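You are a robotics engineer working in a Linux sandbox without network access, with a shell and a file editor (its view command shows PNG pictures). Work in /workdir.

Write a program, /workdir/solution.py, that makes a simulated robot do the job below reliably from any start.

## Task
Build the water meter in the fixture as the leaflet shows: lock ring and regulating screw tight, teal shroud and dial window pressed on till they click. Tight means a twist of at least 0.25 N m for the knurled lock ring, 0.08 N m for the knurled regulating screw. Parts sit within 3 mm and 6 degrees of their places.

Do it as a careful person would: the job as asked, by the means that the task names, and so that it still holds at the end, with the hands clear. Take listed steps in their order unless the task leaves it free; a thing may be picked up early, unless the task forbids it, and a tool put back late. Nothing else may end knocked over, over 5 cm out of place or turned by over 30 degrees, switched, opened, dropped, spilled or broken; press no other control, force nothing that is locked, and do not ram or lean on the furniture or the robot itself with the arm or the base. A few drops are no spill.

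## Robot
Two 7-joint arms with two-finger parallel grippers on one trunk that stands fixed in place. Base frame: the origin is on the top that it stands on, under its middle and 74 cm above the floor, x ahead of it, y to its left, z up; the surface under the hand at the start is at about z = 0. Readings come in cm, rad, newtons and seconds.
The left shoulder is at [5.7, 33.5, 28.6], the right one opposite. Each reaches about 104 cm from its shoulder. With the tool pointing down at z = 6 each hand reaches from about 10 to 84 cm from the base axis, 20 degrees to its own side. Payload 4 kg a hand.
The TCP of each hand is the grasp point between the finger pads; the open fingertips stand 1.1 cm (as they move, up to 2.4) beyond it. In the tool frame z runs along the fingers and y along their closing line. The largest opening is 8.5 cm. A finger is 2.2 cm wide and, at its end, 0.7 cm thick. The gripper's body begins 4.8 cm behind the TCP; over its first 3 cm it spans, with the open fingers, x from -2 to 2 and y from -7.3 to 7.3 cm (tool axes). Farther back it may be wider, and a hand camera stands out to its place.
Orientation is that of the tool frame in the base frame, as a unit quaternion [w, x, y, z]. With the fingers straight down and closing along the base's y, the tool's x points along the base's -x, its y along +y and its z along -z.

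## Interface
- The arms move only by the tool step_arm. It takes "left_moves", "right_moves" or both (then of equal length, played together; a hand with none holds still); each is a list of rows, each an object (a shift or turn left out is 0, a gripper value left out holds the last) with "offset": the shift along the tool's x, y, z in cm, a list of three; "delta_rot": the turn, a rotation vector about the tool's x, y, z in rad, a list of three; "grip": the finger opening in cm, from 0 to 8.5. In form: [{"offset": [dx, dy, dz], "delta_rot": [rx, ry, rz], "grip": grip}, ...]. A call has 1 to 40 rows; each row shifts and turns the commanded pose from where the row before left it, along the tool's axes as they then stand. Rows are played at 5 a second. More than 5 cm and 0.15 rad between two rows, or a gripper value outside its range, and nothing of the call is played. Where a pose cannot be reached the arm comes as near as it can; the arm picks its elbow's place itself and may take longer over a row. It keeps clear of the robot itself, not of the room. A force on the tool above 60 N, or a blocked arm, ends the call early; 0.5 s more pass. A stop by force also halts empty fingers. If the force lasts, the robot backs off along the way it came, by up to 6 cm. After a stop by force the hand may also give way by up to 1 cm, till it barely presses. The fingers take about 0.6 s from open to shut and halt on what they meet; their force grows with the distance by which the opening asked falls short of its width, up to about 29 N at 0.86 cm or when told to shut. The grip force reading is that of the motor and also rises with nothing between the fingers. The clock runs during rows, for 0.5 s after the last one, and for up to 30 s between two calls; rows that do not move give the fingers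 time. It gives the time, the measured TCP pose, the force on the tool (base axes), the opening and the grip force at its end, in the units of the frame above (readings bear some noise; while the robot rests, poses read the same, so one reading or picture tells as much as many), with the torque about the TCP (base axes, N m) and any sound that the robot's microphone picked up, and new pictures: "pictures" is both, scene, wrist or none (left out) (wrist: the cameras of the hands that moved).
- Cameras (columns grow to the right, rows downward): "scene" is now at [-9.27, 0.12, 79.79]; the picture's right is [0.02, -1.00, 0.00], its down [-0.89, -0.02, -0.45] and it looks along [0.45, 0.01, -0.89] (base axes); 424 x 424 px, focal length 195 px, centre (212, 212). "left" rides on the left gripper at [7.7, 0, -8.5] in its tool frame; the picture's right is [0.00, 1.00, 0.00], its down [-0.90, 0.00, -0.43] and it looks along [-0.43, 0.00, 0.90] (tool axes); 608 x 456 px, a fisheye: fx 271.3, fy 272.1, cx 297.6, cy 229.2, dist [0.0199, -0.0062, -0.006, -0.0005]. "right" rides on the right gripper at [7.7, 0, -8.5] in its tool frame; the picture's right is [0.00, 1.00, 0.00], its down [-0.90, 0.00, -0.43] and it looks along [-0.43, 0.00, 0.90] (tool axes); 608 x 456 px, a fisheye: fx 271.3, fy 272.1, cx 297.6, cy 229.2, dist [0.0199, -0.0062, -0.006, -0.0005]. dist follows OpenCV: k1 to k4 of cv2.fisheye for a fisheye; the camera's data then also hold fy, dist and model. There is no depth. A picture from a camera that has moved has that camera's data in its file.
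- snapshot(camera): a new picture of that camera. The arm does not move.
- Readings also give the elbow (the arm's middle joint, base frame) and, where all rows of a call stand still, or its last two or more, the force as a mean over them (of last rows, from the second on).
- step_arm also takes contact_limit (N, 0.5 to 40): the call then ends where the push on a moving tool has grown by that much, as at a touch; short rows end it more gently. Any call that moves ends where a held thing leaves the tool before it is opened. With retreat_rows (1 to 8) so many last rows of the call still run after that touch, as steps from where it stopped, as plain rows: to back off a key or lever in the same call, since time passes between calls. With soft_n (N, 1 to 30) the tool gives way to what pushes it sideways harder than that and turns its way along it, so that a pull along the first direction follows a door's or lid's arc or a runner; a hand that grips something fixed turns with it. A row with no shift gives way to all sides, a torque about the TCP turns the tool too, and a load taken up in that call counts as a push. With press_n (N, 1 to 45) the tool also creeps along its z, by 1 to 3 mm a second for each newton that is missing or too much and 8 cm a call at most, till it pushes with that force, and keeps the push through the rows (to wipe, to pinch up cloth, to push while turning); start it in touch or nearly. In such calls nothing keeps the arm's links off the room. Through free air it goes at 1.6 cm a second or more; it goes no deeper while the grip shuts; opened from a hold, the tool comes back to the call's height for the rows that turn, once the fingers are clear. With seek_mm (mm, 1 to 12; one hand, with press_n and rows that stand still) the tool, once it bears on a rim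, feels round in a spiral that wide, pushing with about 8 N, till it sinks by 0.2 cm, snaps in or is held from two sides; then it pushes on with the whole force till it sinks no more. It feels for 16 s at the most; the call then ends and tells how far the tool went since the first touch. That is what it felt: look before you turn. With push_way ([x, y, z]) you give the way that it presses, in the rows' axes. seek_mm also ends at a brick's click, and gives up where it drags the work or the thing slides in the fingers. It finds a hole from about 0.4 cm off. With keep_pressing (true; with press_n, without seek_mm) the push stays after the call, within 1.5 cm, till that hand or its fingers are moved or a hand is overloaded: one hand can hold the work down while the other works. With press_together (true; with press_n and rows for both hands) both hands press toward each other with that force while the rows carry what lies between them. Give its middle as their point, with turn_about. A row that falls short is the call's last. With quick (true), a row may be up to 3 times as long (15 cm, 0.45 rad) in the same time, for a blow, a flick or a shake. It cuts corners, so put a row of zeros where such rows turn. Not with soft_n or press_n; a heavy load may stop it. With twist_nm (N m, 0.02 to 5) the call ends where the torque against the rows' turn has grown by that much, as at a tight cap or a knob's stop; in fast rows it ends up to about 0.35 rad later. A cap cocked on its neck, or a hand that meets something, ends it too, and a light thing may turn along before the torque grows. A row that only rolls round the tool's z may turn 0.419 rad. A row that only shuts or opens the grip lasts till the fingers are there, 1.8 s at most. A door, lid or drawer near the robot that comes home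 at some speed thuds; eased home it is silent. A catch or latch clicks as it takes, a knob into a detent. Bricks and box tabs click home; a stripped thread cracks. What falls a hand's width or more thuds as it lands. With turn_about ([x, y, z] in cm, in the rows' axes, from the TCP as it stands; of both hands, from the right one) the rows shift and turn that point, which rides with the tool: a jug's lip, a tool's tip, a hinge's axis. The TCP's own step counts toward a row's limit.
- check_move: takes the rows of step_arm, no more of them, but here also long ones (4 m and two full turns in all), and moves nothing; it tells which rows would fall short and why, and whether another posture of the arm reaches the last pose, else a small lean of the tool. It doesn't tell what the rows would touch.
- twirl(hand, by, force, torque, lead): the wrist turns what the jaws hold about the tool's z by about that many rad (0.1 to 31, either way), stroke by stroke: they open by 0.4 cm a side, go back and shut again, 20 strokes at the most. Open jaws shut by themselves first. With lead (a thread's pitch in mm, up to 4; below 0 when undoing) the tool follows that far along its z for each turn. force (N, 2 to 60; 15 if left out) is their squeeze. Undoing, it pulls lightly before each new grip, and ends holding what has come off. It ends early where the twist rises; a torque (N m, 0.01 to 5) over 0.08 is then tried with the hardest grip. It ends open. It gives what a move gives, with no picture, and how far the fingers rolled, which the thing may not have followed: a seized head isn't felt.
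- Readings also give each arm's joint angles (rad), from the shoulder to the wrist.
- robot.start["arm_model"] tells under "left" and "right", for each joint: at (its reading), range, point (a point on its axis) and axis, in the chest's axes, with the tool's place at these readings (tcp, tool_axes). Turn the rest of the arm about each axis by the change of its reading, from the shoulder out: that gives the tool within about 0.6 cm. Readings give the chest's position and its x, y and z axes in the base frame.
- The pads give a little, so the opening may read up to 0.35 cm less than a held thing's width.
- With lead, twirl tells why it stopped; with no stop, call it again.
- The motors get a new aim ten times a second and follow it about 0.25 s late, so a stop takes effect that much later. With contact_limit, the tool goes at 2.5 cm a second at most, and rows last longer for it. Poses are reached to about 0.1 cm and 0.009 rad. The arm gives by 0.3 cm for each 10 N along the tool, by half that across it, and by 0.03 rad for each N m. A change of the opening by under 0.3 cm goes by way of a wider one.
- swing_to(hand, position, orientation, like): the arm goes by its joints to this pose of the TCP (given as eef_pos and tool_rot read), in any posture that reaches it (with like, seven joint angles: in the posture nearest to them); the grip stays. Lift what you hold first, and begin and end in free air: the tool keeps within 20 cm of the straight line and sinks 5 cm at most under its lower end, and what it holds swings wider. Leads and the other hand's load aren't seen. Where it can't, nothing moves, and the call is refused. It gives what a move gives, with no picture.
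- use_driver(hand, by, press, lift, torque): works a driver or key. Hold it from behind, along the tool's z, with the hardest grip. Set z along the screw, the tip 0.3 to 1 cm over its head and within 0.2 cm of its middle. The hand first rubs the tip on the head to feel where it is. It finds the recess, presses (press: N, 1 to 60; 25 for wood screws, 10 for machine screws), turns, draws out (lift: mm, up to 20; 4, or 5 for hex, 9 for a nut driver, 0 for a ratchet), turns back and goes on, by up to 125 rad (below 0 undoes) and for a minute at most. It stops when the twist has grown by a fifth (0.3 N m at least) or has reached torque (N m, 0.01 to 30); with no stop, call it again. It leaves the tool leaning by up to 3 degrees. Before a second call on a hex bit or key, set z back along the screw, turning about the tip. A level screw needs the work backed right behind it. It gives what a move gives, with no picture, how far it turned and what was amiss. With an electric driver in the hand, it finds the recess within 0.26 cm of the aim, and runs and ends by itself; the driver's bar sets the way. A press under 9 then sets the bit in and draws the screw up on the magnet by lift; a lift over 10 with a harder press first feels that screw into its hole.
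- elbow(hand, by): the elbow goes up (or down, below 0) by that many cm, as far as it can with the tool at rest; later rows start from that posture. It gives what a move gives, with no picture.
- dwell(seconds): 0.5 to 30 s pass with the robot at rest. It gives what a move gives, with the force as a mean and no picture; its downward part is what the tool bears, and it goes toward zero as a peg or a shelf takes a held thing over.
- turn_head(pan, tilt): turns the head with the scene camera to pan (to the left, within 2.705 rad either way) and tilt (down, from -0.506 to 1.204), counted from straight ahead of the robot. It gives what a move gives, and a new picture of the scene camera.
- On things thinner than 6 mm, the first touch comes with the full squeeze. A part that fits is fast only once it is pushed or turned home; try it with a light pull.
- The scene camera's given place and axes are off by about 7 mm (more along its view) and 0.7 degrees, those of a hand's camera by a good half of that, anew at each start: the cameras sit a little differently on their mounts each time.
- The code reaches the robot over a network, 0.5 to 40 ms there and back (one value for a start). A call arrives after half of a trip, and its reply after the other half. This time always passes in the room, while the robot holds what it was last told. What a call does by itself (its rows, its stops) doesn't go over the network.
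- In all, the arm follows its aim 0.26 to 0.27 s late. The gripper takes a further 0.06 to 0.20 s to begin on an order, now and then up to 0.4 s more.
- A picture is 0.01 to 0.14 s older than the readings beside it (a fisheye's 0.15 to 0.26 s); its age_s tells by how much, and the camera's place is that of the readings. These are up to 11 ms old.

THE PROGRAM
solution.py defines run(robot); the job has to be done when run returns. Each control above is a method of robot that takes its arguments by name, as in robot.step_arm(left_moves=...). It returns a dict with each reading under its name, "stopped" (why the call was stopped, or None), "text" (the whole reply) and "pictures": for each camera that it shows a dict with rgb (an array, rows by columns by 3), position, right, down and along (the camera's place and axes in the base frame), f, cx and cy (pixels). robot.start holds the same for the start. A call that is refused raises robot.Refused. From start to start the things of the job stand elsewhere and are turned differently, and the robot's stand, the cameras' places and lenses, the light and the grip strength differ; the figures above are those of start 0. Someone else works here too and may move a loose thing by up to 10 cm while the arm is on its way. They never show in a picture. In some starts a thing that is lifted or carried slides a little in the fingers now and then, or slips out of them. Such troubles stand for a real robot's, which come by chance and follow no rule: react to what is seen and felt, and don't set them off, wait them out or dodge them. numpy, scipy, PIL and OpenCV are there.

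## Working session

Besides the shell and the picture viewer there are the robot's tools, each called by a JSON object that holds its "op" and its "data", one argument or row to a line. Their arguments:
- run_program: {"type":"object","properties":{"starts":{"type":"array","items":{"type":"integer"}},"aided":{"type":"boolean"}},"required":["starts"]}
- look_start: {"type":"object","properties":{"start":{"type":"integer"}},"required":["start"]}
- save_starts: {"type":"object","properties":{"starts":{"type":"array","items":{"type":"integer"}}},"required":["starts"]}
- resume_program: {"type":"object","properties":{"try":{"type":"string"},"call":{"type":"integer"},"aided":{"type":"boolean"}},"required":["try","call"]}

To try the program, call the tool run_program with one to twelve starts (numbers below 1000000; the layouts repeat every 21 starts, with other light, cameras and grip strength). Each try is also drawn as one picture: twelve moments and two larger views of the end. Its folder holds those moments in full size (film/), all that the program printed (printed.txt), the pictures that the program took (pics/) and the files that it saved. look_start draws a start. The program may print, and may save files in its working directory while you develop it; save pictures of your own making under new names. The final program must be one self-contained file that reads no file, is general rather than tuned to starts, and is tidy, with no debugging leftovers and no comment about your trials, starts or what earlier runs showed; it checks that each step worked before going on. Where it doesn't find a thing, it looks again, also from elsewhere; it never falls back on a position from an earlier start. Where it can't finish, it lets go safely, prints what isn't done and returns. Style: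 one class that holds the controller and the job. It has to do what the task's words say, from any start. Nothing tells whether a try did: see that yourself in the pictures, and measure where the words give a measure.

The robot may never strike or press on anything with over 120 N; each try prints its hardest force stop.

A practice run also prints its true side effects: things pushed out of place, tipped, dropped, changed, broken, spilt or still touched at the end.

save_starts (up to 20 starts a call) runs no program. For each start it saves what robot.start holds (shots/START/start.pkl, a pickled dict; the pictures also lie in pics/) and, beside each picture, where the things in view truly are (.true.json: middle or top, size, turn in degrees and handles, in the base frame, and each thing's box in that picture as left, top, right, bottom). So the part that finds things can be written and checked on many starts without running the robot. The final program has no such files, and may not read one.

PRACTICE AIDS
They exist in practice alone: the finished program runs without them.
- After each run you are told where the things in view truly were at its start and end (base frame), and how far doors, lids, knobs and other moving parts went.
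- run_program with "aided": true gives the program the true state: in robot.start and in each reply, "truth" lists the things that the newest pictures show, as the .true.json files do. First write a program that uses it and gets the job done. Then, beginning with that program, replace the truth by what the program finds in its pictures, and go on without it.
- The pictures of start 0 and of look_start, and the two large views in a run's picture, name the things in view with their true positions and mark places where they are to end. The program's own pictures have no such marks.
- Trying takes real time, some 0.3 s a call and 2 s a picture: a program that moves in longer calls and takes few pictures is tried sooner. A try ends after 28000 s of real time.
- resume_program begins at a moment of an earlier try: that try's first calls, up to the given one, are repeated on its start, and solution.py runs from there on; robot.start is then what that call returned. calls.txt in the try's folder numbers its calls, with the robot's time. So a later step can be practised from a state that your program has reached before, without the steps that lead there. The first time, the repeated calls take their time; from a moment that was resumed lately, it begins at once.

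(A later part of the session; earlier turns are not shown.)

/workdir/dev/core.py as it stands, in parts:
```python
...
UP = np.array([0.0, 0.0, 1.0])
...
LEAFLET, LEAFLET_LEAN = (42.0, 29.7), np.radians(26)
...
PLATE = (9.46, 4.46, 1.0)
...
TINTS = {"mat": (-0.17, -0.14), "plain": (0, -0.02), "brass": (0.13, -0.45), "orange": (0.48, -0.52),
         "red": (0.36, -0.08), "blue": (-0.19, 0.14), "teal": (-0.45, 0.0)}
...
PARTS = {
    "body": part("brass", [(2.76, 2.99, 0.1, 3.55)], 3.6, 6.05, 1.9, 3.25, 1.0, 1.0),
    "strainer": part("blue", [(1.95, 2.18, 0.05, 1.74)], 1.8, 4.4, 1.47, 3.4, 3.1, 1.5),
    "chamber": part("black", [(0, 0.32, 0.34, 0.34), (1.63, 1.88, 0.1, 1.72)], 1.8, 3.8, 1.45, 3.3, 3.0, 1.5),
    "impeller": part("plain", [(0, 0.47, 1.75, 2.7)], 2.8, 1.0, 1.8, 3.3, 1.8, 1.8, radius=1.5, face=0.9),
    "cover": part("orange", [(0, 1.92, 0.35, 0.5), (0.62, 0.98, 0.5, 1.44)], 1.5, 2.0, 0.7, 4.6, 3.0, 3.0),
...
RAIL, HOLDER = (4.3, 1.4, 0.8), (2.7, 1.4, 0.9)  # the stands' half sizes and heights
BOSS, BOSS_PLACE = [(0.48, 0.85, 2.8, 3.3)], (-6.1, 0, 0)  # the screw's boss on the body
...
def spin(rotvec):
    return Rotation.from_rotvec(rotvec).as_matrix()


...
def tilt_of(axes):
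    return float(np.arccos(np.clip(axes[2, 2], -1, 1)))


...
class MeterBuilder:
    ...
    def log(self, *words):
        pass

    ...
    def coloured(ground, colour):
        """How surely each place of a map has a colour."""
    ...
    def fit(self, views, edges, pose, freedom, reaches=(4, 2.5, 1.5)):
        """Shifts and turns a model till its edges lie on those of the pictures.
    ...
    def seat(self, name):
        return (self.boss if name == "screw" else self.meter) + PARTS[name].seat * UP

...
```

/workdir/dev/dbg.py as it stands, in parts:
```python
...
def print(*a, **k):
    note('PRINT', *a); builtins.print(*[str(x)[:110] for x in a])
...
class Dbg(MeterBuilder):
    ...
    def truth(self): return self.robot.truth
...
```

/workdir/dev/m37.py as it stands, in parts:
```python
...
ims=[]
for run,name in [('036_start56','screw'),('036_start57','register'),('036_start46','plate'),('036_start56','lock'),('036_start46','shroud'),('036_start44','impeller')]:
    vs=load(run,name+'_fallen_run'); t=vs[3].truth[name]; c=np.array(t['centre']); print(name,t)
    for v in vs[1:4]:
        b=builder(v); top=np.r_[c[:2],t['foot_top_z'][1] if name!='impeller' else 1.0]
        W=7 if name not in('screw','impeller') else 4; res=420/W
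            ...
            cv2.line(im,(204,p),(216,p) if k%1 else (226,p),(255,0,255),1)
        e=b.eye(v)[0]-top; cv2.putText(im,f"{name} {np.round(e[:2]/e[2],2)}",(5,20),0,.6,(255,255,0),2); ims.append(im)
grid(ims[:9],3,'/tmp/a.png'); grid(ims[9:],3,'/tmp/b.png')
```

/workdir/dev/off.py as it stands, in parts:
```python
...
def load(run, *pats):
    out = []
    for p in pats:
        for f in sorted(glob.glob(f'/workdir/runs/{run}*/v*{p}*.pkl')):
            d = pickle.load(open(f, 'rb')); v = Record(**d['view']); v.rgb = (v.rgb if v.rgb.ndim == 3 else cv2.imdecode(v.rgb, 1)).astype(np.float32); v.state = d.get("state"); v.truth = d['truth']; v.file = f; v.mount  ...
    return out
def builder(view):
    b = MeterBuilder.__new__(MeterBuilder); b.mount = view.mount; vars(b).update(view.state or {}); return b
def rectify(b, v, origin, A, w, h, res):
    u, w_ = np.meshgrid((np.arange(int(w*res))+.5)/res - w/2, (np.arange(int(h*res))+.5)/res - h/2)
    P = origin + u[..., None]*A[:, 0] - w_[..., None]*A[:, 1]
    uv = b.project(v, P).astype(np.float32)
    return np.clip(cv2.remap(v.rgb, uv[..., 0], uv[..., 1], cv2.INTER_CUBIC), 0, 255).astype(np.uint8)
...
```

View /tmp/a.png

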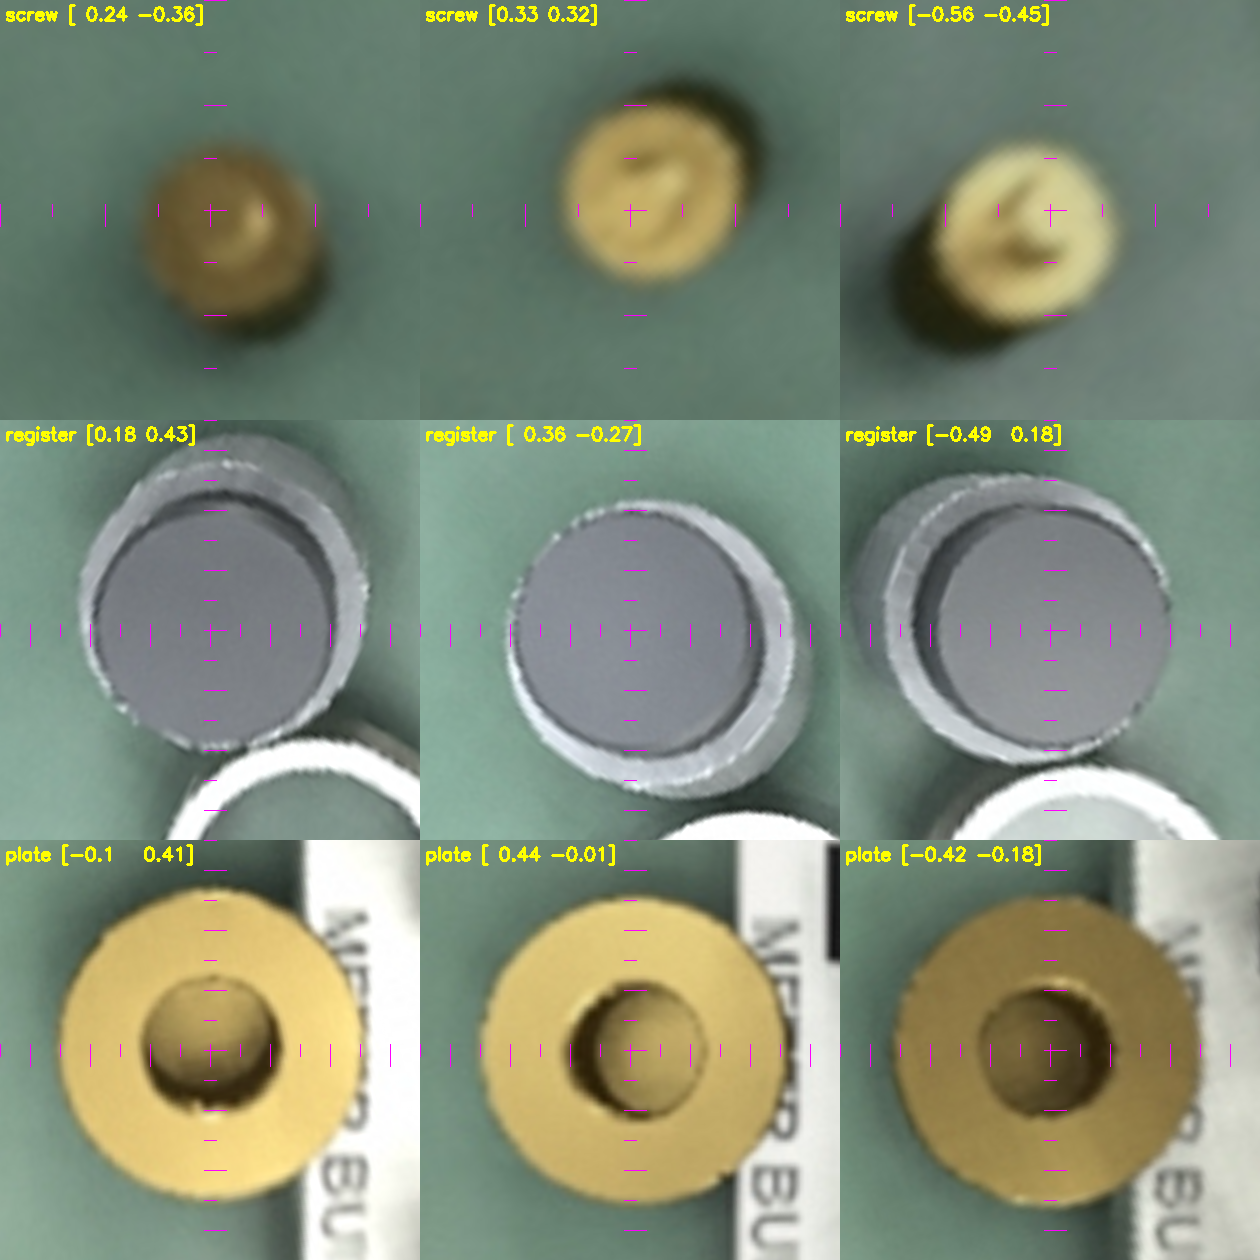

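View /tmp/b.png

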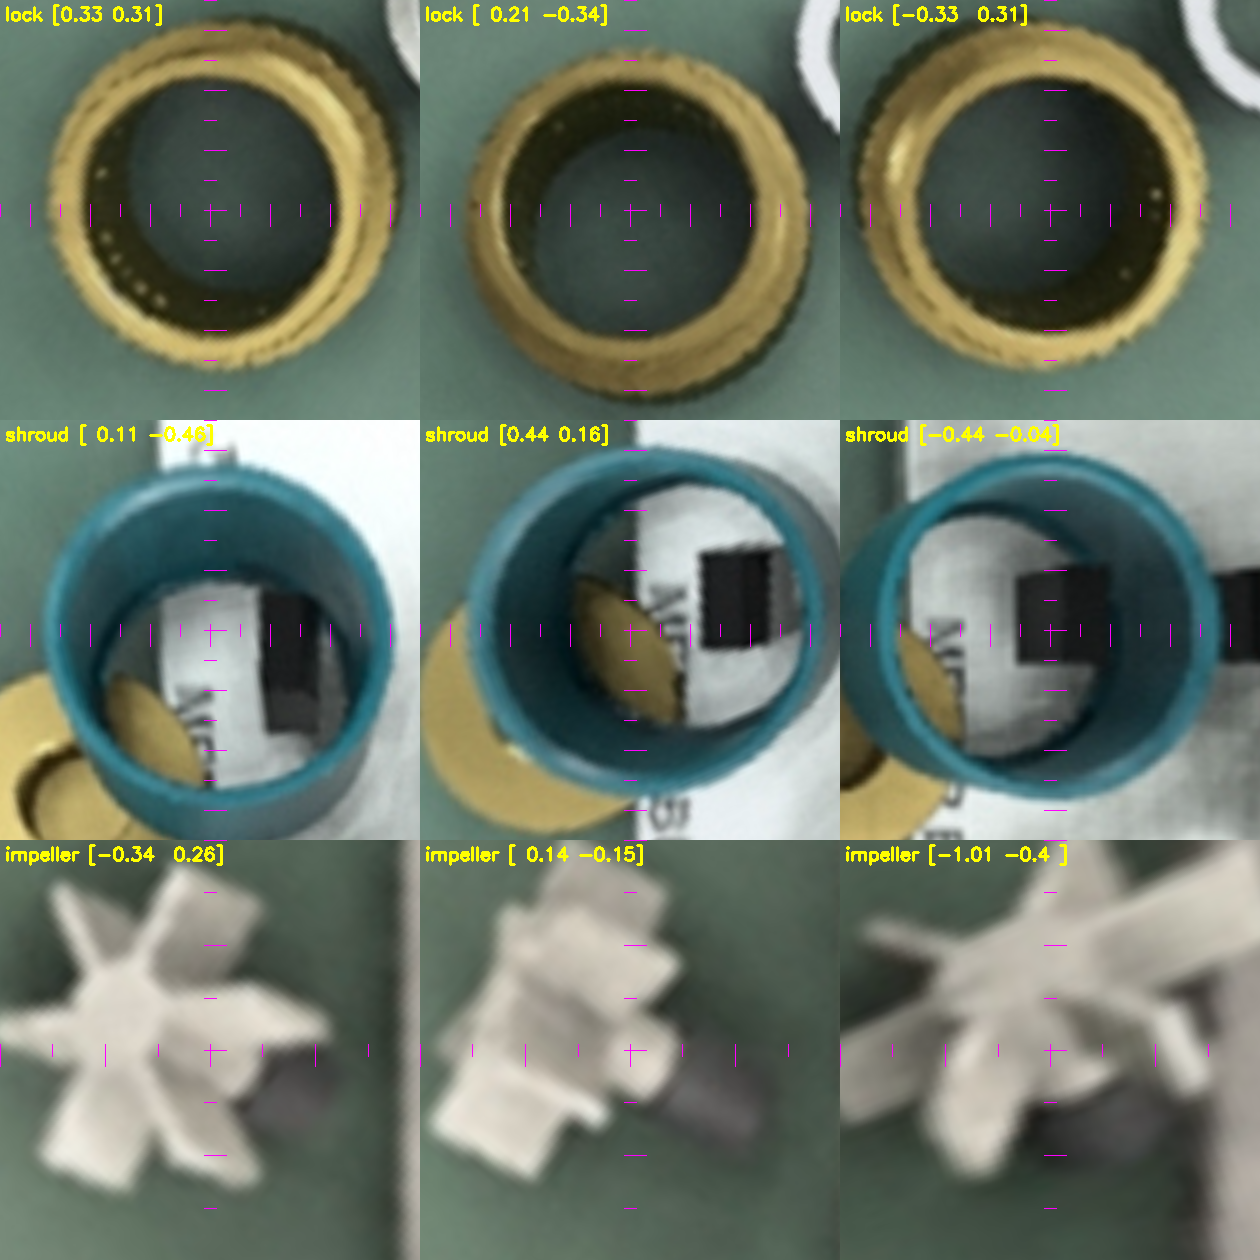

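```bash
cd /workdir/dev; cat > rec.py <<'E'
from off import *
from functools import lru_cache
from scipy import fft

def ring(inner, outer, bottom, top, axes=np.eye(3), place=np.zeros(3)):
    return Record(round=True, place=place, axes=axes, low=np.array([inner or -outer, bottom]), high=np.array([outer, top]))
def box(low, high, axes=np.eye(3)):
    return Record(round=False, place=np.zeros(3), axes=axes, low=np.array(low), high=np.array(high))
def stand(half):
    return box(np.multiply(half, (-1, -1, 0)), half)
ALONG = spin([0, np.pi / 2, 0])
R = {
 'body': [(0, 2.99, 0.05, 0.45), (2.76, 2.99, 0.45, 3.55)],
 'strainer': [(1.95, 2.18, 0.05, 1.74)],
 'chamber': [(0, 1.88, 0.05, 0.25), (1.63, 1.88, 0.25, 1.72)],
 'impeller': [(0, 0.4, 0.05, 1.75), (0, 0.47, 1.75, 2.7)],
 'cover': [(0, 1.6, 0.05, 0.35), (0, 1.92, 0.35, 0.5), (0.62, 0.98, 0.5, 1.44)],
 'seal': [(2.3, 2.6, 0, 0.3)],
 'plate': [(1.15, 2.57, 0.1, 0.28), (1.15, 1.36, 0.28, 1.05), (0, 1.36, 1.05, 1.2)],
 'shield': [(1.47, 2.04, 0.05, 0.9)],
 'lock': [(2.17, 2.65, 0.05, 0.75), (2.17, 3.0, 0.75, 2.0)],
 'register': [(0, 2.0, 0.05, 0.92), (0, 2.53, 0.92, 3.06)],
 'shroud': [(2.65, 2.97, 0.05, 2.35), (2.32, 2.97, 2.35, 2.7)],
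 'window': [(2.1, 2.28, 0.05, 0.48), (2.25, 2.93, 0.48, 1.29)],
 'screw': [(0, 0.38, 0.05, 0.54), (0, 0.85, 0.54, 1.63)]}
SHAPES = {n: [ring(*r) for r in rs] for n, rs in R.items()}
SHAPES['body'] += [ring(0, 1.2, low, low + 5.6, ALONG, 2 * UP) for low in (-8.5, 2.9)] + [ring(0.48, 0.85, 2.8, 3.3, place=np.array(BOSS_PLACE))]
SHAPES['impeller'] += [box((-1.45, -0.09, 0.15), (1.45, 0.09, 1.1), spin(k * np.pi / 3 * UP)) for k in range(3)]
SHAPES['fixture'] = [stand(PLATE)] + [box((u - 0.9, v - 0.565, 1), (u + 0.9, v + 0.565, 3.25)) for u in (-3.71, 3.71) for v in (-1.825, 1.825)]
SHAPES['rail'], SHAPES['holder'] = [stand(RAIL)], [stand(HOLDER)]

def distance(shape, points):
    gaps = []
    for piece in shape:
        local = (points - piece.place) @ piece.axes
        if piece.round:
            local = np.stack([np.hypot(local[..., 0], local[..., 1]), local[..., 2]], -1)
        beyond = np.maximum(piece.low - local, local - piece.high)
        gaps.append(np.linalg.norm(np.maximum(beyond, 0), axis=-1) + np.minimum(beyond.max(-1), 0))
    return np.min(gaps, axis=0)

@lru_cache(None)
def skin(name, step):
    out = []
    for piece in SHAPES[name]:
        low, high = (np.r_[-piece.high[0], -piece.high[0], piece.low[1]], piece.high[[0, 0, 1]]) if piece.round else (piece.low, piece.high)
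        grid = np.stack(np.meshgrid(*[np.linspace(a, b, int((b - a) / step) + 2) for a, b in zip(low, high)]), -1).reshape(-1, 3) @ piece.axes.T + piece.place
        depth = distance([piece], grid)
        out.append(grid[(depth < 0.02) & (depth > -step)])
    return np.vstack(out)

@lru_cache(None)
def creases(name):
    points, tangents = [], []
    for piece in SHAPES[name]:
        if piece.round:
            for radius in (piece.low[0], piece.high[0]):
                for height in (piece.low[1], piece.high[1]):
                    if radius > 0:
                        angle = np.linspace(0, 2 * np.pi, int(20 + 20 * radius), endpoint=False)
                        out = np.c_[np.cos(angle), np.sin(angle), 0 * angle] @ piece.axes.T; up = piece.axes[:, 2]
                        at = piece.place + radius * out + height * up
                        inside = sum(distance(SHAPES[name], at + 0.03 * (a * out + b * up)) < 0 for a in (-1, 1) for b in (-1, 1))
                        points.append(at[inside % 2 == 1]); tangents.append(np.cross(up, out)[inside % 2 == 1])
        else:
            for k in range(3):
                for corner in np.ndindex(2, 2, 2):
                    if not corner[k]:
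                        start = np.where(corner, piece.high, piece.low); length = (piece.high - piece.low)[k]
                        at = (start + np.arange(0.15, length - 0.1, 0.2)[:, None] * np.eye(3)[k]) @ piece.axes.T
                        at = at[distance(SHAPES[name], at) > -0.01]
                        points.append(at); tangents.append(np.tile(piece.axes[:, k], (len(at), 1)))
    return np.vstack(points), np.vstack(tangents)

def outline(name, eye):
    points, tangents = ([each] for each in creases(name))
    for piece in SHAPES[name]:
        if piece.round:
            x, y, _ = (eye - piece.place) @ piece.axes
            for side in (-1, 1):
                angle = np.arctan2(y, x) + side * np.arccos(min(piece.high[0] / np.hypot(x, y), 1))
                heights = np.arange(piece.low[1] + 0.1, piece.high[1] - 0.05, 0.25 / max(np.hypot(x, y) / np.linalg.norm(eye), 0.2))
                points.append(piece.place + (piece.high[0] * spin(angle * UP)[:, 0] + heights[:, None] * UP) @ piece.axes.T)
                tangents.append(np.tile(piece.axes[:, 2], (len(heights), 1)))
    points, tangents = np.vstack(points), np.vstack(tangents)
    way = eye - points; way /= np.linalg.norm(way, axis=1, keepdims=True)
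    free = distance(SHAPES[name], points[:, None] + (np.arange(2, 28) ** 2 / 100 + 0.08)[:, None] * way[:, None]).min(1) > -0.01
    return points[free], tangents[free]

def attitudes(name, step):
    if name == 'body':
        return [spin(yaw * UP) @ spin([0, pitch, 0]) @ spin([roll, 0, 0]) for yaw in np.arange(0, 2 * np.pi, step * 0.6) for pitch in (0, -0.25, 0.25) for roll in np.linspace(0, 2 * np.pi, 12, endpoint=False)]
    tilts = np.linspace(0, np.pi, 2 * int(np.pi / 2 / step) + 1)
    return [spin(tilt * spin(way * UP)[:, 0]) @ spin((way + turn) * UP) for tilt in tilts for way in np.linspace(0, 2 * np.pi, int(2 * np.pi * np.sin(tilt) / step) + 1, endpoint=False)
            for turn in ((0, np.pi / 6) if name == 'impeller' else (0,))]

class Rec(MeterBuilder):
    def things(self, ignore=None):
        things = {'fixture': self.fixture, **{n: (self.seat(n), self.fixture[1]) for n in self.built}, **self.loose}
        things.update({{'seal': 'rail', 'screw': 'holder'}[n]: s[0] for n, s in self.stands.items()})
        things.pop(ignore, None)
        return things
    def gaps(self, points, ignore=None):
        return np.min([points[..., 2]] + [distance(SHAPES[n], (points - p) @ a) for n, (p, a) in self.things(ignore).items()], axis=0)
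    @staticmethod
    def flatten(points, eye, height):
        return eye[:2] + (points - eye)[..., :2] * (eye[2] - height) / (eye[2] - points[..., 2:])
    @staticmethod
    def splat(cells, size, weights=None):
        cells = np.round(cells).astype(int); inside = ((cells >= 0) & (cells < size)).all(1)
        return np.bincount(cells[inside] @ (size, 1), None if weights is None else weights[inside], size * size).reshape(size, size).astype(np.float32)
    def clues(self, view, name, centre, half, pitch):
        ground, eye = self.ground([view], centre, half, pitch, centre[2]), self.eye(view)[0]
        size, corner = len(ground.seen), ground.points[0, 0, :2]
        share = {c: self.coloured(ground, c) for c in TINTS}
        def suits(n):
            c = PARTS[n].colour if n in PARTS else 'plain'
            return np.minimum(share.get(c, 0) + share['plain'] * (0.35 if c in TINTS and c != 'plain' else 1), 1)
        known = share['mat'].copy(); cover = 0 * known
        for n, (p, a) in self.things(name).items():
            mask = self.splat((self.flatten(skin(n, 0.2) @ a.T + p, eye, centre[2]) - corner) / pitch, size)
            mask = cv2.dilate(mask, np.ones((2 * int(0.25 / pitch) + 1,) * 2)) > 0
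            known = np.maximum(known, mask * suits(n)); cover = np.maximum(cover, mask)
        u, v, _ = np.moveaxis((np.dstack([self.flatten(ground.points, eye, 0), 0 * known]) - self.leaflet[0]) @ self.leaflet[1], -1, 0)
        seen = ground.seen * ~((abs(u) < LEAFLET[0] / 2 + 1) & (v > -0.3))
        own = suits(name)
        fresh = 2 * own / (own + known + 0.1) - 1
        light = cv2.GaussianBlur(np.log(ground.rgb + 8), (0, 0), 0.8)
        dx, dy = (np.gradient(light, pitch, axis=axis) for axis in (0, 1))
        strength = (dx ** 2 + dy ** 2).sum(2) + 0.15
        layers = np.dstack([fresh, (dx ** 2 - dy ** 2).sum(2) / strength, 2 * (dx * dy).sum(2) / strength]) * seen[..., None]
        return Record(eye=eye, layers=layers.astype(np.float32), corner=corner, pitch=pitch, height=centre[2], cover=cover)
    def stencil(self, name, middle, axes, eye, pitch, size):
        """What a part would look like on a level map through its middle."""
        foot = middle - axes[:, 2] * PARTS[name].height / 2
        def cells(points):
            return (self.flatten(points @ axes.T + foot, eye, middle[2]) - middle[:2]) / pitch + size // 2
        inside = cv2.morphologyEx(np.minimum(self.splat(cells(skin(name, pitch)), size), 1), cv2.MORPH_CLOSE, np.ones((2, 2)), anchor=(0,0)) if 0 else np.minimum(self.splat(cells(skin(name, 0.8 * pitch)), size), 1)
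        around = cv2.dilate(inside, np.ones((2 * int(0.45 / pitch) + 1,) * 2)) - inside
        points, tangents = outline(name, (eye - foot) @ axes)
        at = cells(points); way = (cells(points + 0.01 * tangents) - at) @ (1, 1j)
        grain = -way ** 2 / (np.abs(way) + 1e-9); grain /= np.abs(grain).sum()
        return np.dstack([COLOUR_W * (inside / inside.sum() - around / around.sum()), self.splat(at, size, grain.real), self.splat(at, size, grain.imag)])
    def level(self, clue, centre, height, size):
        scale = (clue.eye[2] - clue.height) / (clue.eye[2] - height)
        first = (self.flatten(np.r_[centre[:2] - size // 2 * clue.pitch, height], clue.eye, clue.height) - clue.corner) / clue.pitch
        return cv2.warpAffine(clue.layers, np.array([[scale, 0, first[1]], [0, scale, first[0]]]), (size, size), flags=cv2.INTER_LINEAR | cv2.WARP_INVERSE_MAP)
    def rummage(self, clues, name, centre, half, heights, step):
        pitch = clues[0].pitch; reach = np.linalg.norm(skin(name, 0.2) - PARTS[name].height / 2 * UP, axis=1).max() + 0.6
        size = fft.next_fast_len(int(2 * (half + reach) / pitch), True)
        maps = np.array([np.dstack([self.level(c, centre, h, size) for c in clues]) for h in heights])
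        maps = fft.rfft2(maps.transpose(0, 3, 1, 2))
        offsets = (np.arange(size) - size // 2) * pitch; outside = np.hypot(offsets[:, None], offsets) > half
        found = []
        for axes in attitudes(name, step):
            st = np.dstack([self.stencil(name, centre, axes, c.eye, pitch, size) for c in clues])
            lowest = PARTS[name].height / 2 * axes[2, 2] - (skin(name, 0.2) @ axes[2]).min()
            ok = heights > lowest - 0.35
            if not ok.any(): continue
            score = fft.irfft2((maps[ok] * fft.rfft2(fft.ifftshift(st.transpose(2, 0, 1), (1, 2))).conj()).sum(1), (size, size)) / len(clues) - 9 * outside
            for k, i, j in [np.unravel_index(score.argmax(), score.shape)]:
                found.append((float(score[k, i, j]), np.r_[centre[:2] + offsets[[i, j]], heights[ok][k]], axes))
        return sorted(found, key=lambda e: -e[0])
    def rate(self, clues, name, middle, axes):
        size = int(2 * (np.linalg.norm(skin(name, 0.2) - PARTS[name].height / 2 * UP, axis=1).max() + 1.2) / clues[0].pitch)
        return np.mean([(self.level(c, middle, middle[2], size) * self.stencil(name, middle, axes, c.eye, c.pitch, size)).sum((0, 1)) for c in clues], axis=0) @ [[1, 0], [0, 1], [0, 1]]
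COLOUR_W = 0.4
def cases():
    for Rn in sorted(glob.glob('/workdir/runs/036_*')):
        run = Rn.split('/')[-1]; vs = load(run, '_fallen_run')
        for i in range(0, len(vs) - 3, 4):
            name = vs[i].file.split('_')[-3]; b = builder(vs[i]); b.__class__ = Rec; b.loose.pop(name, None)
            yield run[-2:], name, b, vs[i:i + 4], vs[i + 3].truth[name]
E
cat > u1.py <<'E'
from rec import *
import time
rng=np.random.default_rng(0); out={}
for k,(run,name,b,vs,t) in enumerate(cases()):
    if k%2!=int(sys.argv[1]): continue
    t0=time.time(); c=np.array(t['centre']); near=c+rng.normal(0,.5,3); near[2]=max(near[2],1)
    pitch=0.2 if name=='body' else 0.06 if name in('screw','impeller') else 0.1
    clues=[b.clues(v,name,near,130*pitch,pitch) for v in vs[1:]]
    found=b.rummage(clues,name,near,2.0,np.arange(max(near[2]-2,0.15),near[2]+2,0.3),0.3)
    t1=time.time(); s,m,a=found[0]; out[run,name]=found[:30]
    print(run,name.ljust(9),'true',t['tilt'],'z',c[2],'| %.2f'%s,(m-c).round(1),round(np.degrees(tilt_of(a))),'|',[(round(f[0],2),round(np.degrees(tilt_of(f[2])))) for f in found[1:4]],'%.1fs'%(t1-t0),flush=True)
pickle.dump(out,open(f'/tmp/u1_{sys.argv[1]}.pkl','wb'))
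E
export OMP_NUM_THREADS=1 OPENBLAS_NUM_THREADS=1; (timeout 550 python u1.py 0 > /tmp/o0 2>&1 &  timeout 550 python u1.py 1 > /tmp/o1 2>&1; wait); sort -k2,2 /tmp/o0 /tmp/o1
```

```text
46 body      true 22 z 3.3 | 1.00 [ 0.1  0.1 -0. ] 147 | [(1.0, 166), (0.94, 147), (0.91, 33)] 34.8s
55 body      true 0 z 1.8 | 1.24 [-0.1  0.  -0.2] 180 | [(1.1, 0), (0.97, 180), (0.93, 180)] 32.9s
46 chamber   true 0 z 0.9 | 1.24 [ 0.1 -0.   0.1] 180 | [(1.21, 0), (1.16, 162), (1.14, 162)] 1.6s
22 cover     true 0 z 0.7 | 1.44 [ 0.1 -0.   0. ] 0 | [(1.38, 180), (1.24, 162), (1.24, 18)] 2.1s
44 cover     true 15 z 5.9 | 1.26 [-0.1 -0.1 -0.1] 18 | [(1.23, 0), (1.23, 18), (1.22, 180)] 2.1s
51 cover     true 15 z 3.9 | 1.33 [-0.  -0.   0.1] 18 | [(1.25, 162), (1.23, 180), (1.22, 0)] 2.2s
56 cover     true 0 z 0.7 | 1.41 [0.  0.1 0. ] 0 | [(1.37, 180), (1.2, 162), (1.2, 18)] 2.1s
57 cover     true 25 z 1.3 | 1.28 [ 0.1 -0.   0. ] 18 | [(1.28, 162), (1.24, 36), (1.24, 18)] 2.1s
22 impeller  true 0 z 1.4 | 0.78 [ 0.  -0.  -0.1] 0 | [(0.56, 18), (0.51, 18), (0.5, 18)] 5.4s
44 impeller  true 117 z 1.0 | 0.72 [-0.2  0.   0. ] 126 | [(0.6, 108), (0.6, 108), (0.48, 72)] 5.1s
46 impeller  true 117 z 1.0 | 0.91 [-0.1 -0.   0. ] 108 | [(0.85, 126), (0.72, 108), (0.68, 72)] 5.3s
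48 impeller  true 0 z 1.4 | 0.91 [ 0.  -0.1 -0.1] 0 | [(0.64, 18), (0.59, 18), (0.57, 18)] 5.6s
51 impeller  true 0 z 1.4 | 0.70 [ 0.1  0.  -0.1] 18 | [(0.65, 0), (0.63, 18), (0.6, 18)] 5.7s
55 impeller  true 121 z 2.1 | 0.35 [-0.2  0.   0.1] 126 | [(0.26, 108), (0.24, 108), (0.24, 90)] 5.8s
56 impeller  true 0 z 1.4 | 0.66 [ 0.1  0.  -0.1] 0 | [(0.66, 18), (0.62, 18), (0.59, 18)] 5.2s
57 impeller  true 0 z 1.4 | 0.69 [ 0.   0.1 -0.1] 0 | [(0.67, 18), (0.67, 18), (0.62, 18)] 5.3s
22 lock      true 0 z 5.5 | 0.93 [-0.  0. -0.] 0 | [(0.79, 18), (0.75, 18), (0.75, 18)] 2.3s
48 lock      true 7 z 1.3 | 1.28 [-0. -0.  0.] 0 | [(1.13, 18), (1.09, 18), (1.06, 18)] 2.2s
51 lock      true 0 z 1.1 | 1.51 [ 0.1 -0.  -0.1] 0 | [(1.17, 180), (1.16, 18), (1.15, 162)] 2.2s
55 lock      true 180 z 2.1 | 1.24 [ 0.1  0.1 -0.2] 180 | [(1.17, 0), (1.12, 162), (1.09, 162)] 2.2s
56 lock      true 180 z 1.1 | 1.41 [ 0.   0.  -0.1] 180 | [(1.4, 0), (1.14, 162), (1.13, 162)] 2.1s
44 plate     true 15 z 4.6 | 0.77 [ 0.2 -0.   0.1] 18 | [(0.72, 0), (0.72, 18), (0.68, 18)] 2.1s
46 plate     true 180 z 0.7 | 1.39 [ 0.  -0.  -0.2] 180 | [(1.21, 0), (1.17, 162), (1.17, 162)] 2.0s
48 plate     true 13 z 1.2 | 1.29 [-0.1 -0.1 -0.1] 18 | [(1.24, 18), (1.2, 0), (1.15, 18)] 2.0s
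51 plate     true 15 z 1.3 | 1.27 [ 0.2 -0.  -0.3] 0 | [(1.24, 18), (1.24, 18), (1.15, 18)] 2.1s
56 plate     true 0 z 0.7 | 1.37 [ 0. -0.  0.] 0 | [(1.16, 18), (1.16, 18), (1.15, 18)] 2.0s
57 plate     true 15 z 4.6 | 0.81 [0.1 0.1 0. ] 18 | [(0.8, 18), (0.72, 0), (0.71, 18)] 2.3s
22 register  true 5 z 9.2 | 0.86 [ 0.1 -0.   0.1] 0 | [(0.8, 18), (0.76, 18), (0.75, 18)] 2.1s
44 register  true 180 z 1.6 | 1.09 [0. 0. 0.] 180 | [(0.9, 0), (0.85, 162), (0.84, 162)] 1.9s
46 register  true 0 z 2.6 | 0.95 [ 0.1 -0.1 -0. ] 0 | [(0.83, 18), (0.81, 18), (0.79, 18)] 2.1s
48 register  true 5 z 5.0 | 0.99 [-0.   0.  -0.1] 0 | [(0.96, 18), (0.94, 18), (0.89, 18)] 2.3s
55 register  true 180 z 1.6 | 1.21 [-0.  0.  0.] 180 | [(1.03, 162), (1.03, 162), (1.01, 162)] 2.1s
56 register  true 90 z 2.5 | 1.05 [-0.  0.  0.] 90 | [(0.93, 90), (0.84, 72), (0.84, 36)] 2.2s
57 register  true 180 z 1.6 | 1.18 [0.1 0.  0. ] 180 | [(1.04, 162), (1.04, 162), (1.01, 162)] 2.0s
22 screw     true 44 z 2.6 | 0.81 [-0.1 -0.1 -0.2] 36 | [(0.8, 54), (0.74, 18), (0.73, 36)] 1.6s
44 screw     true 180 z 0.9 | 1.32 [ 0.1 -0.  -0.2] 0 | [(1.28, 18), (1.27, 18), (1.27, 18)] 1.2s
46 screw     true 180 z 0.9 | 1.26 [ 0.2 -0.  -0.2] 18 | [(1.25, 18), (1.24, 18), (1.22, 18)] 1.3s
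48 screw     true 68 z 2.7 | 0.71 [-0.1  0.1 -0.4] 0 | [(0.71, 36), (0.71, 72), (0.71, 18)] 1.5s
51 screw     true 0 z 5.0 | 0.75 [ 0. -0. -0.] 0 | [(0.7, 18), (0.69, 18), (0.68, 18)] 1.5s
55 screw     true 90 z 1.9 | 1.07 [ 0.   0.1 -0.2] 90 | [(1.02, 36), (1.0, 18), (0.99, 18)] 1.4s
56 screw     true 180 z 0.9 | 1.27 [-0.1 -0.1 -0.2] 18 | [(1.24, 18), (1.24, 0), (1.23, 18)] 1.3s
57 screw     true 180 z 0.9 | 1.31 [-0.   0.  -0.2] 0 | [(1.3, 18), (1.28, 18), (1.28, 18)] 1.3s
44 seal      true 0 z 0.2 | 1.47 [ 0.   0.  -0.1] 180 | [(1.47, 0), (1.11, 162), (1.1, 18)] 1.0s
48 seal      true 57 z 3.2 | 0.97 [-0.  -0.  -0.1] 54 | [(0.82, 126), (0.76, 126), (0.64, 72)] 1.1s
51 seal      true 8 z 1.0 | 1.12 [0.1 0.1 0. ] 162 | [(1.11, 18), (1.09, 180), (1.09, 0)] 1.0s
56 seal      true 20 z 1.0 | 1.24 [-0.1 -0.   0. ] 18 | [(1.15, 162), (1.11, 162), (0.97, 18)] 1.0s
57 seal      true 0 z 0.2 | 1.44 [-0.  -0.  -0.1] 180 | [(1.44, 0), (1.03, 18), (1.02, 162)] 1.0s
44 shield    true 0 z 0.5 | 1.28 [0.  0.  0.2] 0 | [(1.27, 180), (1.21, 162), (1.21, 18)] 1.0s
46 shield    true 0 z 0.5 | 1.30 [ 0.1 -0.   0.2] 180 | [(1.3, 0), (1.24, 18), (1.23, 162)] 1.1s
48 shield    true 90 z 2.0 | 0.96 [-0.1 -0.  -0. ] 90 | [(0.88, 90), (0.73, 90), (0.71, 108)] 1.1s
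51 shield    true 9 z 4.1 | 1.17 [0.  0.  0.1] 180 | [(1.17, 0), (1.15, 162), (1.15, 18)] 1.1s
55 shield    true 39 z 2.7 | 0.63 [-0.  -0.  -0.2] 144 | [(0.57, 36), (0.55, 36), (0.54, 126)] 1.1s
57 shield    true 0 z 4.2 | 1.12 [-0.1 -0.1  0.3] 0 | [(1.12, 180), (1.08, 162), (1.08, 18)] 1.2s
22 shroud    true 4 z 1.6 | 1.40 [0.1 0.  0. ] 0 | [(1.19, 18), (1.18, 18), (1.16, 18)] 2.3s
44 shroud    true 0 z 1.4 | 1.46 [-0.   0.1 -0.1] 0 | [(1.14, 180), (1.13, 18), (1.12, 18)] 2.3s
46 shroud    true 176 z 2.6 | 1.24 [ 0.1  0.1 -0.1] 180 | [(1.11, 0), (1.05, 162), (1.01, 162)] 2.4s
51 shroud    true 10 z 1.9 | 1.25 [ 0.1 -0.   0.1] 18 | [(1.24, 18), (1.13, 0), (1.11, 162)] 2.3s
57 shroud    true 40 z 3.0 | 1.28 [ 0.  -0.1  0. ] 36 | [(0.98, 36), (0.98, 144), (0.94, 36)] 2.4s
55 strainer  true 180 z 0.9 | 1.36 [-0.  -0.  -0.2] 180 | [(1.35, 0), (1.02, 162), (1.02, 18)] 1.2s
22 window    true 5 z 7.1 | 0.91 [0.1 0.1 0.3] 180 | [(0.89, 0), (0.85, 162), (0.84, 18)] 2.1s
48 window    true 5 z 7.2 | 0.74 [0.  0.1 0.6] 180 | [(0.69, 162), (0.69, 162), (0.69, 0)] 2.2s
55 window    true 34 z 2.8 | 0.56 [0.2 0.2 0.3] 144 | [(0.54, 36), (0.51, 36), (0.5, 162)] 1.8s
56 window    true 0 z 0.7 | 1.10 [0.  0.  0.3] 180 | [(1.09, 0), (1.03, 162), (1.02, 162)] 1.9s
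```

```bash
cd /workdir/dev; cat > u2.py <<'E'
from rec import *
import time
out={**pickle.load(open('/tmp/u1_0.pkl','rb')),**pickle.load(open('/tmp/u1_1.pkl','rb'))}
for k,(run,name,b,vs,t) in enumerate(cases()):
    if k%2!=int(sys.argv[1]): continue
    if name in ('seal','shield','strainer','impeller','shroud','register'): continue
    t0=time.time(); c=np.array(t['centre']); found=out[run,name]; H=PARTS[name].height
    pitch=0.2 if name=='body' else 0.06 if name in('screw','impeller') else 0.1
    clues=[b.clues(v,name,found[0][1],130*pitch,pitch) for v in vs[1:]]
    res=[]
    for s,m,a in found[:3]:
        for A in (a,a@np.diag([1,-1,-1.])):
            for dz in (0,-.3,.3):
                (p,ax),share=b.fit(vs[1:],lambda e:outline(name,e),(m-H/2*A[:,2]+dz*UP,A),(.3,.3,.3,.2,.2,.2),(4,2.5,1.5))
                mid=p+H/2*ax[:,2]; gap=b.gaps(skin(name,0.2)@ax.T+p,name).min()
                res.append((share,b.rate(clues,name,mid,ax),gap,mid-c,np.degrees(tilt_of(ax)),ax@a.T))
    def best(side): return max([r for r in res if ((r[5]@found[0][2])[:,2]@found[0][2][:,2]>0)==side],key=lambda r:r[0]+0.5*r[1].sum())
    rs=sorted([best(True),best(False)],key=lambda r:abs(r[4]-t['tilt']))
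    print(run,name.ljust(8),'true',t['tilt'],*['| sh %.2f col %.2f ed %.2f gap %.2f dz %.1f tilt %d'%(r[0],*r[1],r[2],r[3][2],r[4]) for r in rs],'%.1fs'%(time.time()-t0),flush=True)
E
export OMP_NUM_THREADS=1 OPENBLAS_NUM_THREADS=1; (timeout 550 python u2.py 0 > /tmp/o0 2>&1 &  timeout 550 python u2.py 1 > /tmp/o1 2>&1; wait); sort -k2,2 /tmp/o0 /tmp/o1
```

```text
46 body     true 22 | sh 0.43 col 0.45 ed 0.45 gap -0.38 dz -0.5 tilt 28 | sh 0.59 col 0.52 ed 0.59 gap -0.22 dz -0.2 tilt 153 3.0s
55 body     true 0 | sh 0.76 col 0.58 ed 0.67 gap -0.05 dz -0.1 tilt 179 | sh 0.76 col 0.58 ed 0.67 gap -0.05 dz -0.1 tilt 179 2.9s
46 chamber  true 0 | sh 0.81 col 0.46 ed 0.81 gap 0.09 dz 0.0 tilt 179 | sh 0.81 col 0.46 ed 0.81 gap 0.09 dz 0.0 tilt 179 1.2s
22 cover    true 0 | sh 0.82 col 0.60 ed 0.86 gap 0.07 dz 0.1 tilt 0 | sh 0.82 col 0.60 ed 0.86 gap 0.08 dz 0.1 tilt 0 1.5s
44 cover    true 15 | sh 0.80 col 0.57 ed 0.77 gap -0.07 dz -0.0 tilt 14 | sh 0.45 col 0.54 ed 0.66 gap -0.10 dz -0.3 tilt 177 1.5s
51 cover    true 15 | sh 0.74 col 0.53 ed 0.82 gap 0.01 dz 0.0 tilt 15 | sh 0.47 col 0.48 ed 0.70 gap -0.12 dz -0.3 tilt 9 1.5s
56 cover    true 0 | sh 0.81 col 0.59 ed 0.82 gap 0.06 dz 0.1 tilt 0 | sh 0.81 col 0.59 ed 0.82 gap 0.06 dz 0.1 tilt 0 1.5s
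57 cover    true 25 | sh 0.82 col 0.53 ed 0.83 gap 0.04 dz 0.0 tilt 24 | sh 0.80 col 0.53 ed 0.83 gap 0.03 dz 0.0 tilt 23 1.5s
22 lock     true 0 | sh 0.72 col 0.20 ed 0.76 gap 0.06 dz -0.0 tilt 0 | sh 0.39 col 0.09 ed 0.48 gap -0.11 dz -0.0 tilt 177 1.7s
48 lock     true 7 | sh 0.76 col 0.48 ed 0.88 gap -0.10 dz 0.0 tilt 7 | sh 0.40 col 0.44 ed 0.59 gap 0.26 dz 0.6 tilt 169 1.6s
51 lock     true 0 | sh 0.76 col 0.57 ed 0.93 gap -0.03 dz -0.1 tilt 0 | sh 0.76 col 0.57 ed 0.93 gap -0.03 dz -0.1 tilt 0 1.6s
55 lock     true 180 | sh 0.69 col 0.50 ed 0.75 gap -0.05 dz -0.2 tilt 179 | sh 0.69 col 0.50 ed 0.75 gap -0.05 dz -0.2 tilt 179 1.6s
56 lock     true 180 | sh 0.69 col 0.59 ed 0.82 gap 0.00 dz -0.1 tilt 179 | sh 0.68 col 0.59 ed 0.82 gap 0.01 dz -0.1 tilt 179 1.6s
44 plate    true 15 | sh 0.80 col 0.04 ed 0.65 gap 0.05 dz 0.0 tilt 13 | sh 0.46 col 0.05 ed 0.56 gap 0.15 dz -0.5 tilt 165 1.5s
46 plate    true 180 | sh 0.73 col 0.58 ed 0.81 gap -0.19 dz -0.2 tilt 177 | sh 0.57 col 0.57 ed 0.74 gap 0.12 dz 0.1 tilt 174 1.4s
48 plate    true 13 | sh 0.74 col 0.52 ed 0.80 gap -0.02 dz -0.0 tilt 14 | sh 0.62 col 0.52 ed 0.66 gap -0.51 dz -0.8 tilt 165 1.5s
51 plate    true 15 | sh 0.84 col 0.59 ed 0.77 gap 0.00 dz -0.1 tilt 12 | sh 0.63 col 0.58 ed 0.63 gap -0.53 dz -1.0 tilt 167 1.5s
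56 plate    true 0 | sh 0.74 col 0.63 ed 0.75 gap 0.05 dz -0.1 tilt 0 | sh 0.66 col 0.63 ed 0.66 gap -0.79 dz -0.9 tilt 179 1.4s
57 plate    true 15 | sh 0.77 col 0.04 ed 0.72 gap 0.08 dz 0.1 tilt 13 | sh 0.47 col 0.05 ed 0.60 gap 0.16 dz -0.5 tilt 163 1.5s
22 screw    true 44 | sh 0.77 col 0.17 ed 0.68 gap -0.11 dz -0.1 tilt 39 | sh 0.46 col 0.11 ed 0.49 gap -0.12 dz 0.5 tilt 117 1.0s
44 screw    true 180 | sh 0.81 col 0.61 ed 0.53 gap 0.04 dz -0.1 tilt 178 | sh 0.97 col 0.61 ed 0.87 gap -0.44 dz -0.5 tilt 0 0.9s
46 screw    true 180 | sh 0.74 col 0.60 ed 0.59 gap -0.14 dz -0.2 tilt 175 | sh 0.89 col 0.60 ed 0.87 gap -0.59 dz -0.7 tilt 2 0.9s
48 screw    true 68 | sh 0.75 col 0.19 ed 0.52 gap -0.05 dz -0.1 tilt 74 | sh 0.54 col 0.17 ed 0.35 gap 0.01 dz -0.1 tilt 174 0.9s
51 screw    true 0 | sh 0.81 col 0.11 ed 0.66 gap 0.00 dz 0.0 tilt 1 | sh 0.46 col 0.11 ed 0.40 gap 0.37 dz 0.5 tilt 177 0.9s
55 screw    true 90 | sh 0.75 col 0.51 ed 0.63 gap -0.07 dz -0.1 tilt 91 | sh 0.45 col 0.47 ed 0.36 gap -0.21 dz -0.1 tilt 162 0.9s
56 screw    true 180 | sh 0.69 col 0.57 ed 0.69 gap 0.01 dz -0.1 tilt 176 | sh 0.87 col 0.57 ed 0.88 gap -0.44 dz -0.5 tilt 2 0.9s
57 screw    true 180 | sh 0.78 col 0.60 ed 0.60 gap -0.01 dz -0.1 tilt 176 | sh 0.95 col 0.60 ed 0.88 gap -0.46 dz -0.6 tilt 1 0.9s
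22 window   true 5 | sh 0.46 col 0.17 ed 0.73 gap 0.08 dz 0.3 tilt 175 | sh 0.42 col 0.17 ed 0.75 gap 0.09 dz 0.2 tilt 176 1.6s
48 window   true 5 | sh 0.42 col 0.13 ed 0.53 gap 0.26 dz 0.2 tilt 2 | sh 0.49 col 0.13 ed 0.60 gap 0.45 dz 0.4 tilt 177 1.6s
55 window   true 34 | sh 0.43 col 0.03 ed 0.49 gap -0.42 dz 0.0 tilt 143 | sh 0.53 col 0.04 ed 0.53 gap 0.04 dz 0.4 tilt 146 1.5s
56 window   true 0 | sh 0.45 col 0.37 ed 0.74 gap 0.45 dz 0.4 tilt 179 | sh 0.45 col 0.37 ed 0.74 gap 0.45 dz 0.4 tilt 179 1.5s
```

```bash
cd /workdir/dev; cat > m38.py <<'E'
from off import *
ims=[]
for run,name in [('036_start56','window'),('036_start46','chamber'),('036_start55','body')]:
    vs=load(run,name+'_fallen_run'); t=vs[3].truth[name]; c=np.array(t['centre']); print(name,t)
    for v in vs[1:4]:
        b=builder(v); top=np.r_[c[:2],t['foot_top_z'][1]]
        W=7.5; res=420/W
        im=rectify(b,v,top,np.eye(3),W,W,res).copy()
        for k in np.arange(-3.5,3.6,0.5):
            p=int(round(210+k*res)); cv2.line(im,(p,204),(p,216) if k%1 else (p,226),(255,0,255),1)
            cv2.line(im,(204,p),(216,p) if k%1 else (226,p),(255,0,255),1)
        e=b.eye(v)[0]-top; cv2.putText(im,f"{name} {np.round(e[:2]/e[2],2)}",(5,20),0,.6,(255,255,0),2); ims.append(im)
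grid(ims[:9],3,'/tmp/a.png')
E
python m38.py
```

```text
window {'name': 'white dial window', 'centre': [59.7, 1.3, 0.7], 'size': [5.8, 5.8, 1.3], 'yaw': 1.0, 'tilt': 0, 'foot_top_z': [0.0, 1.3]}
chamber {'name': 'black measuring chamber', 'centre': [33.0, 21.5, 0.9], 'size': [3.8, 3.8, 1.8], 'yaw': -125.0, 'tilt': 0, 'foot_top_z': [0.0, 1.8]}
body {'name': 'brass meter body', 'centre': [35.2, -16.3, 1.8], 'size': [17.0, 6.1, 3.6], 'yaw': -25.0, 'tilt': 0, 'foot_top_z': [0.0, 3.6]}
```

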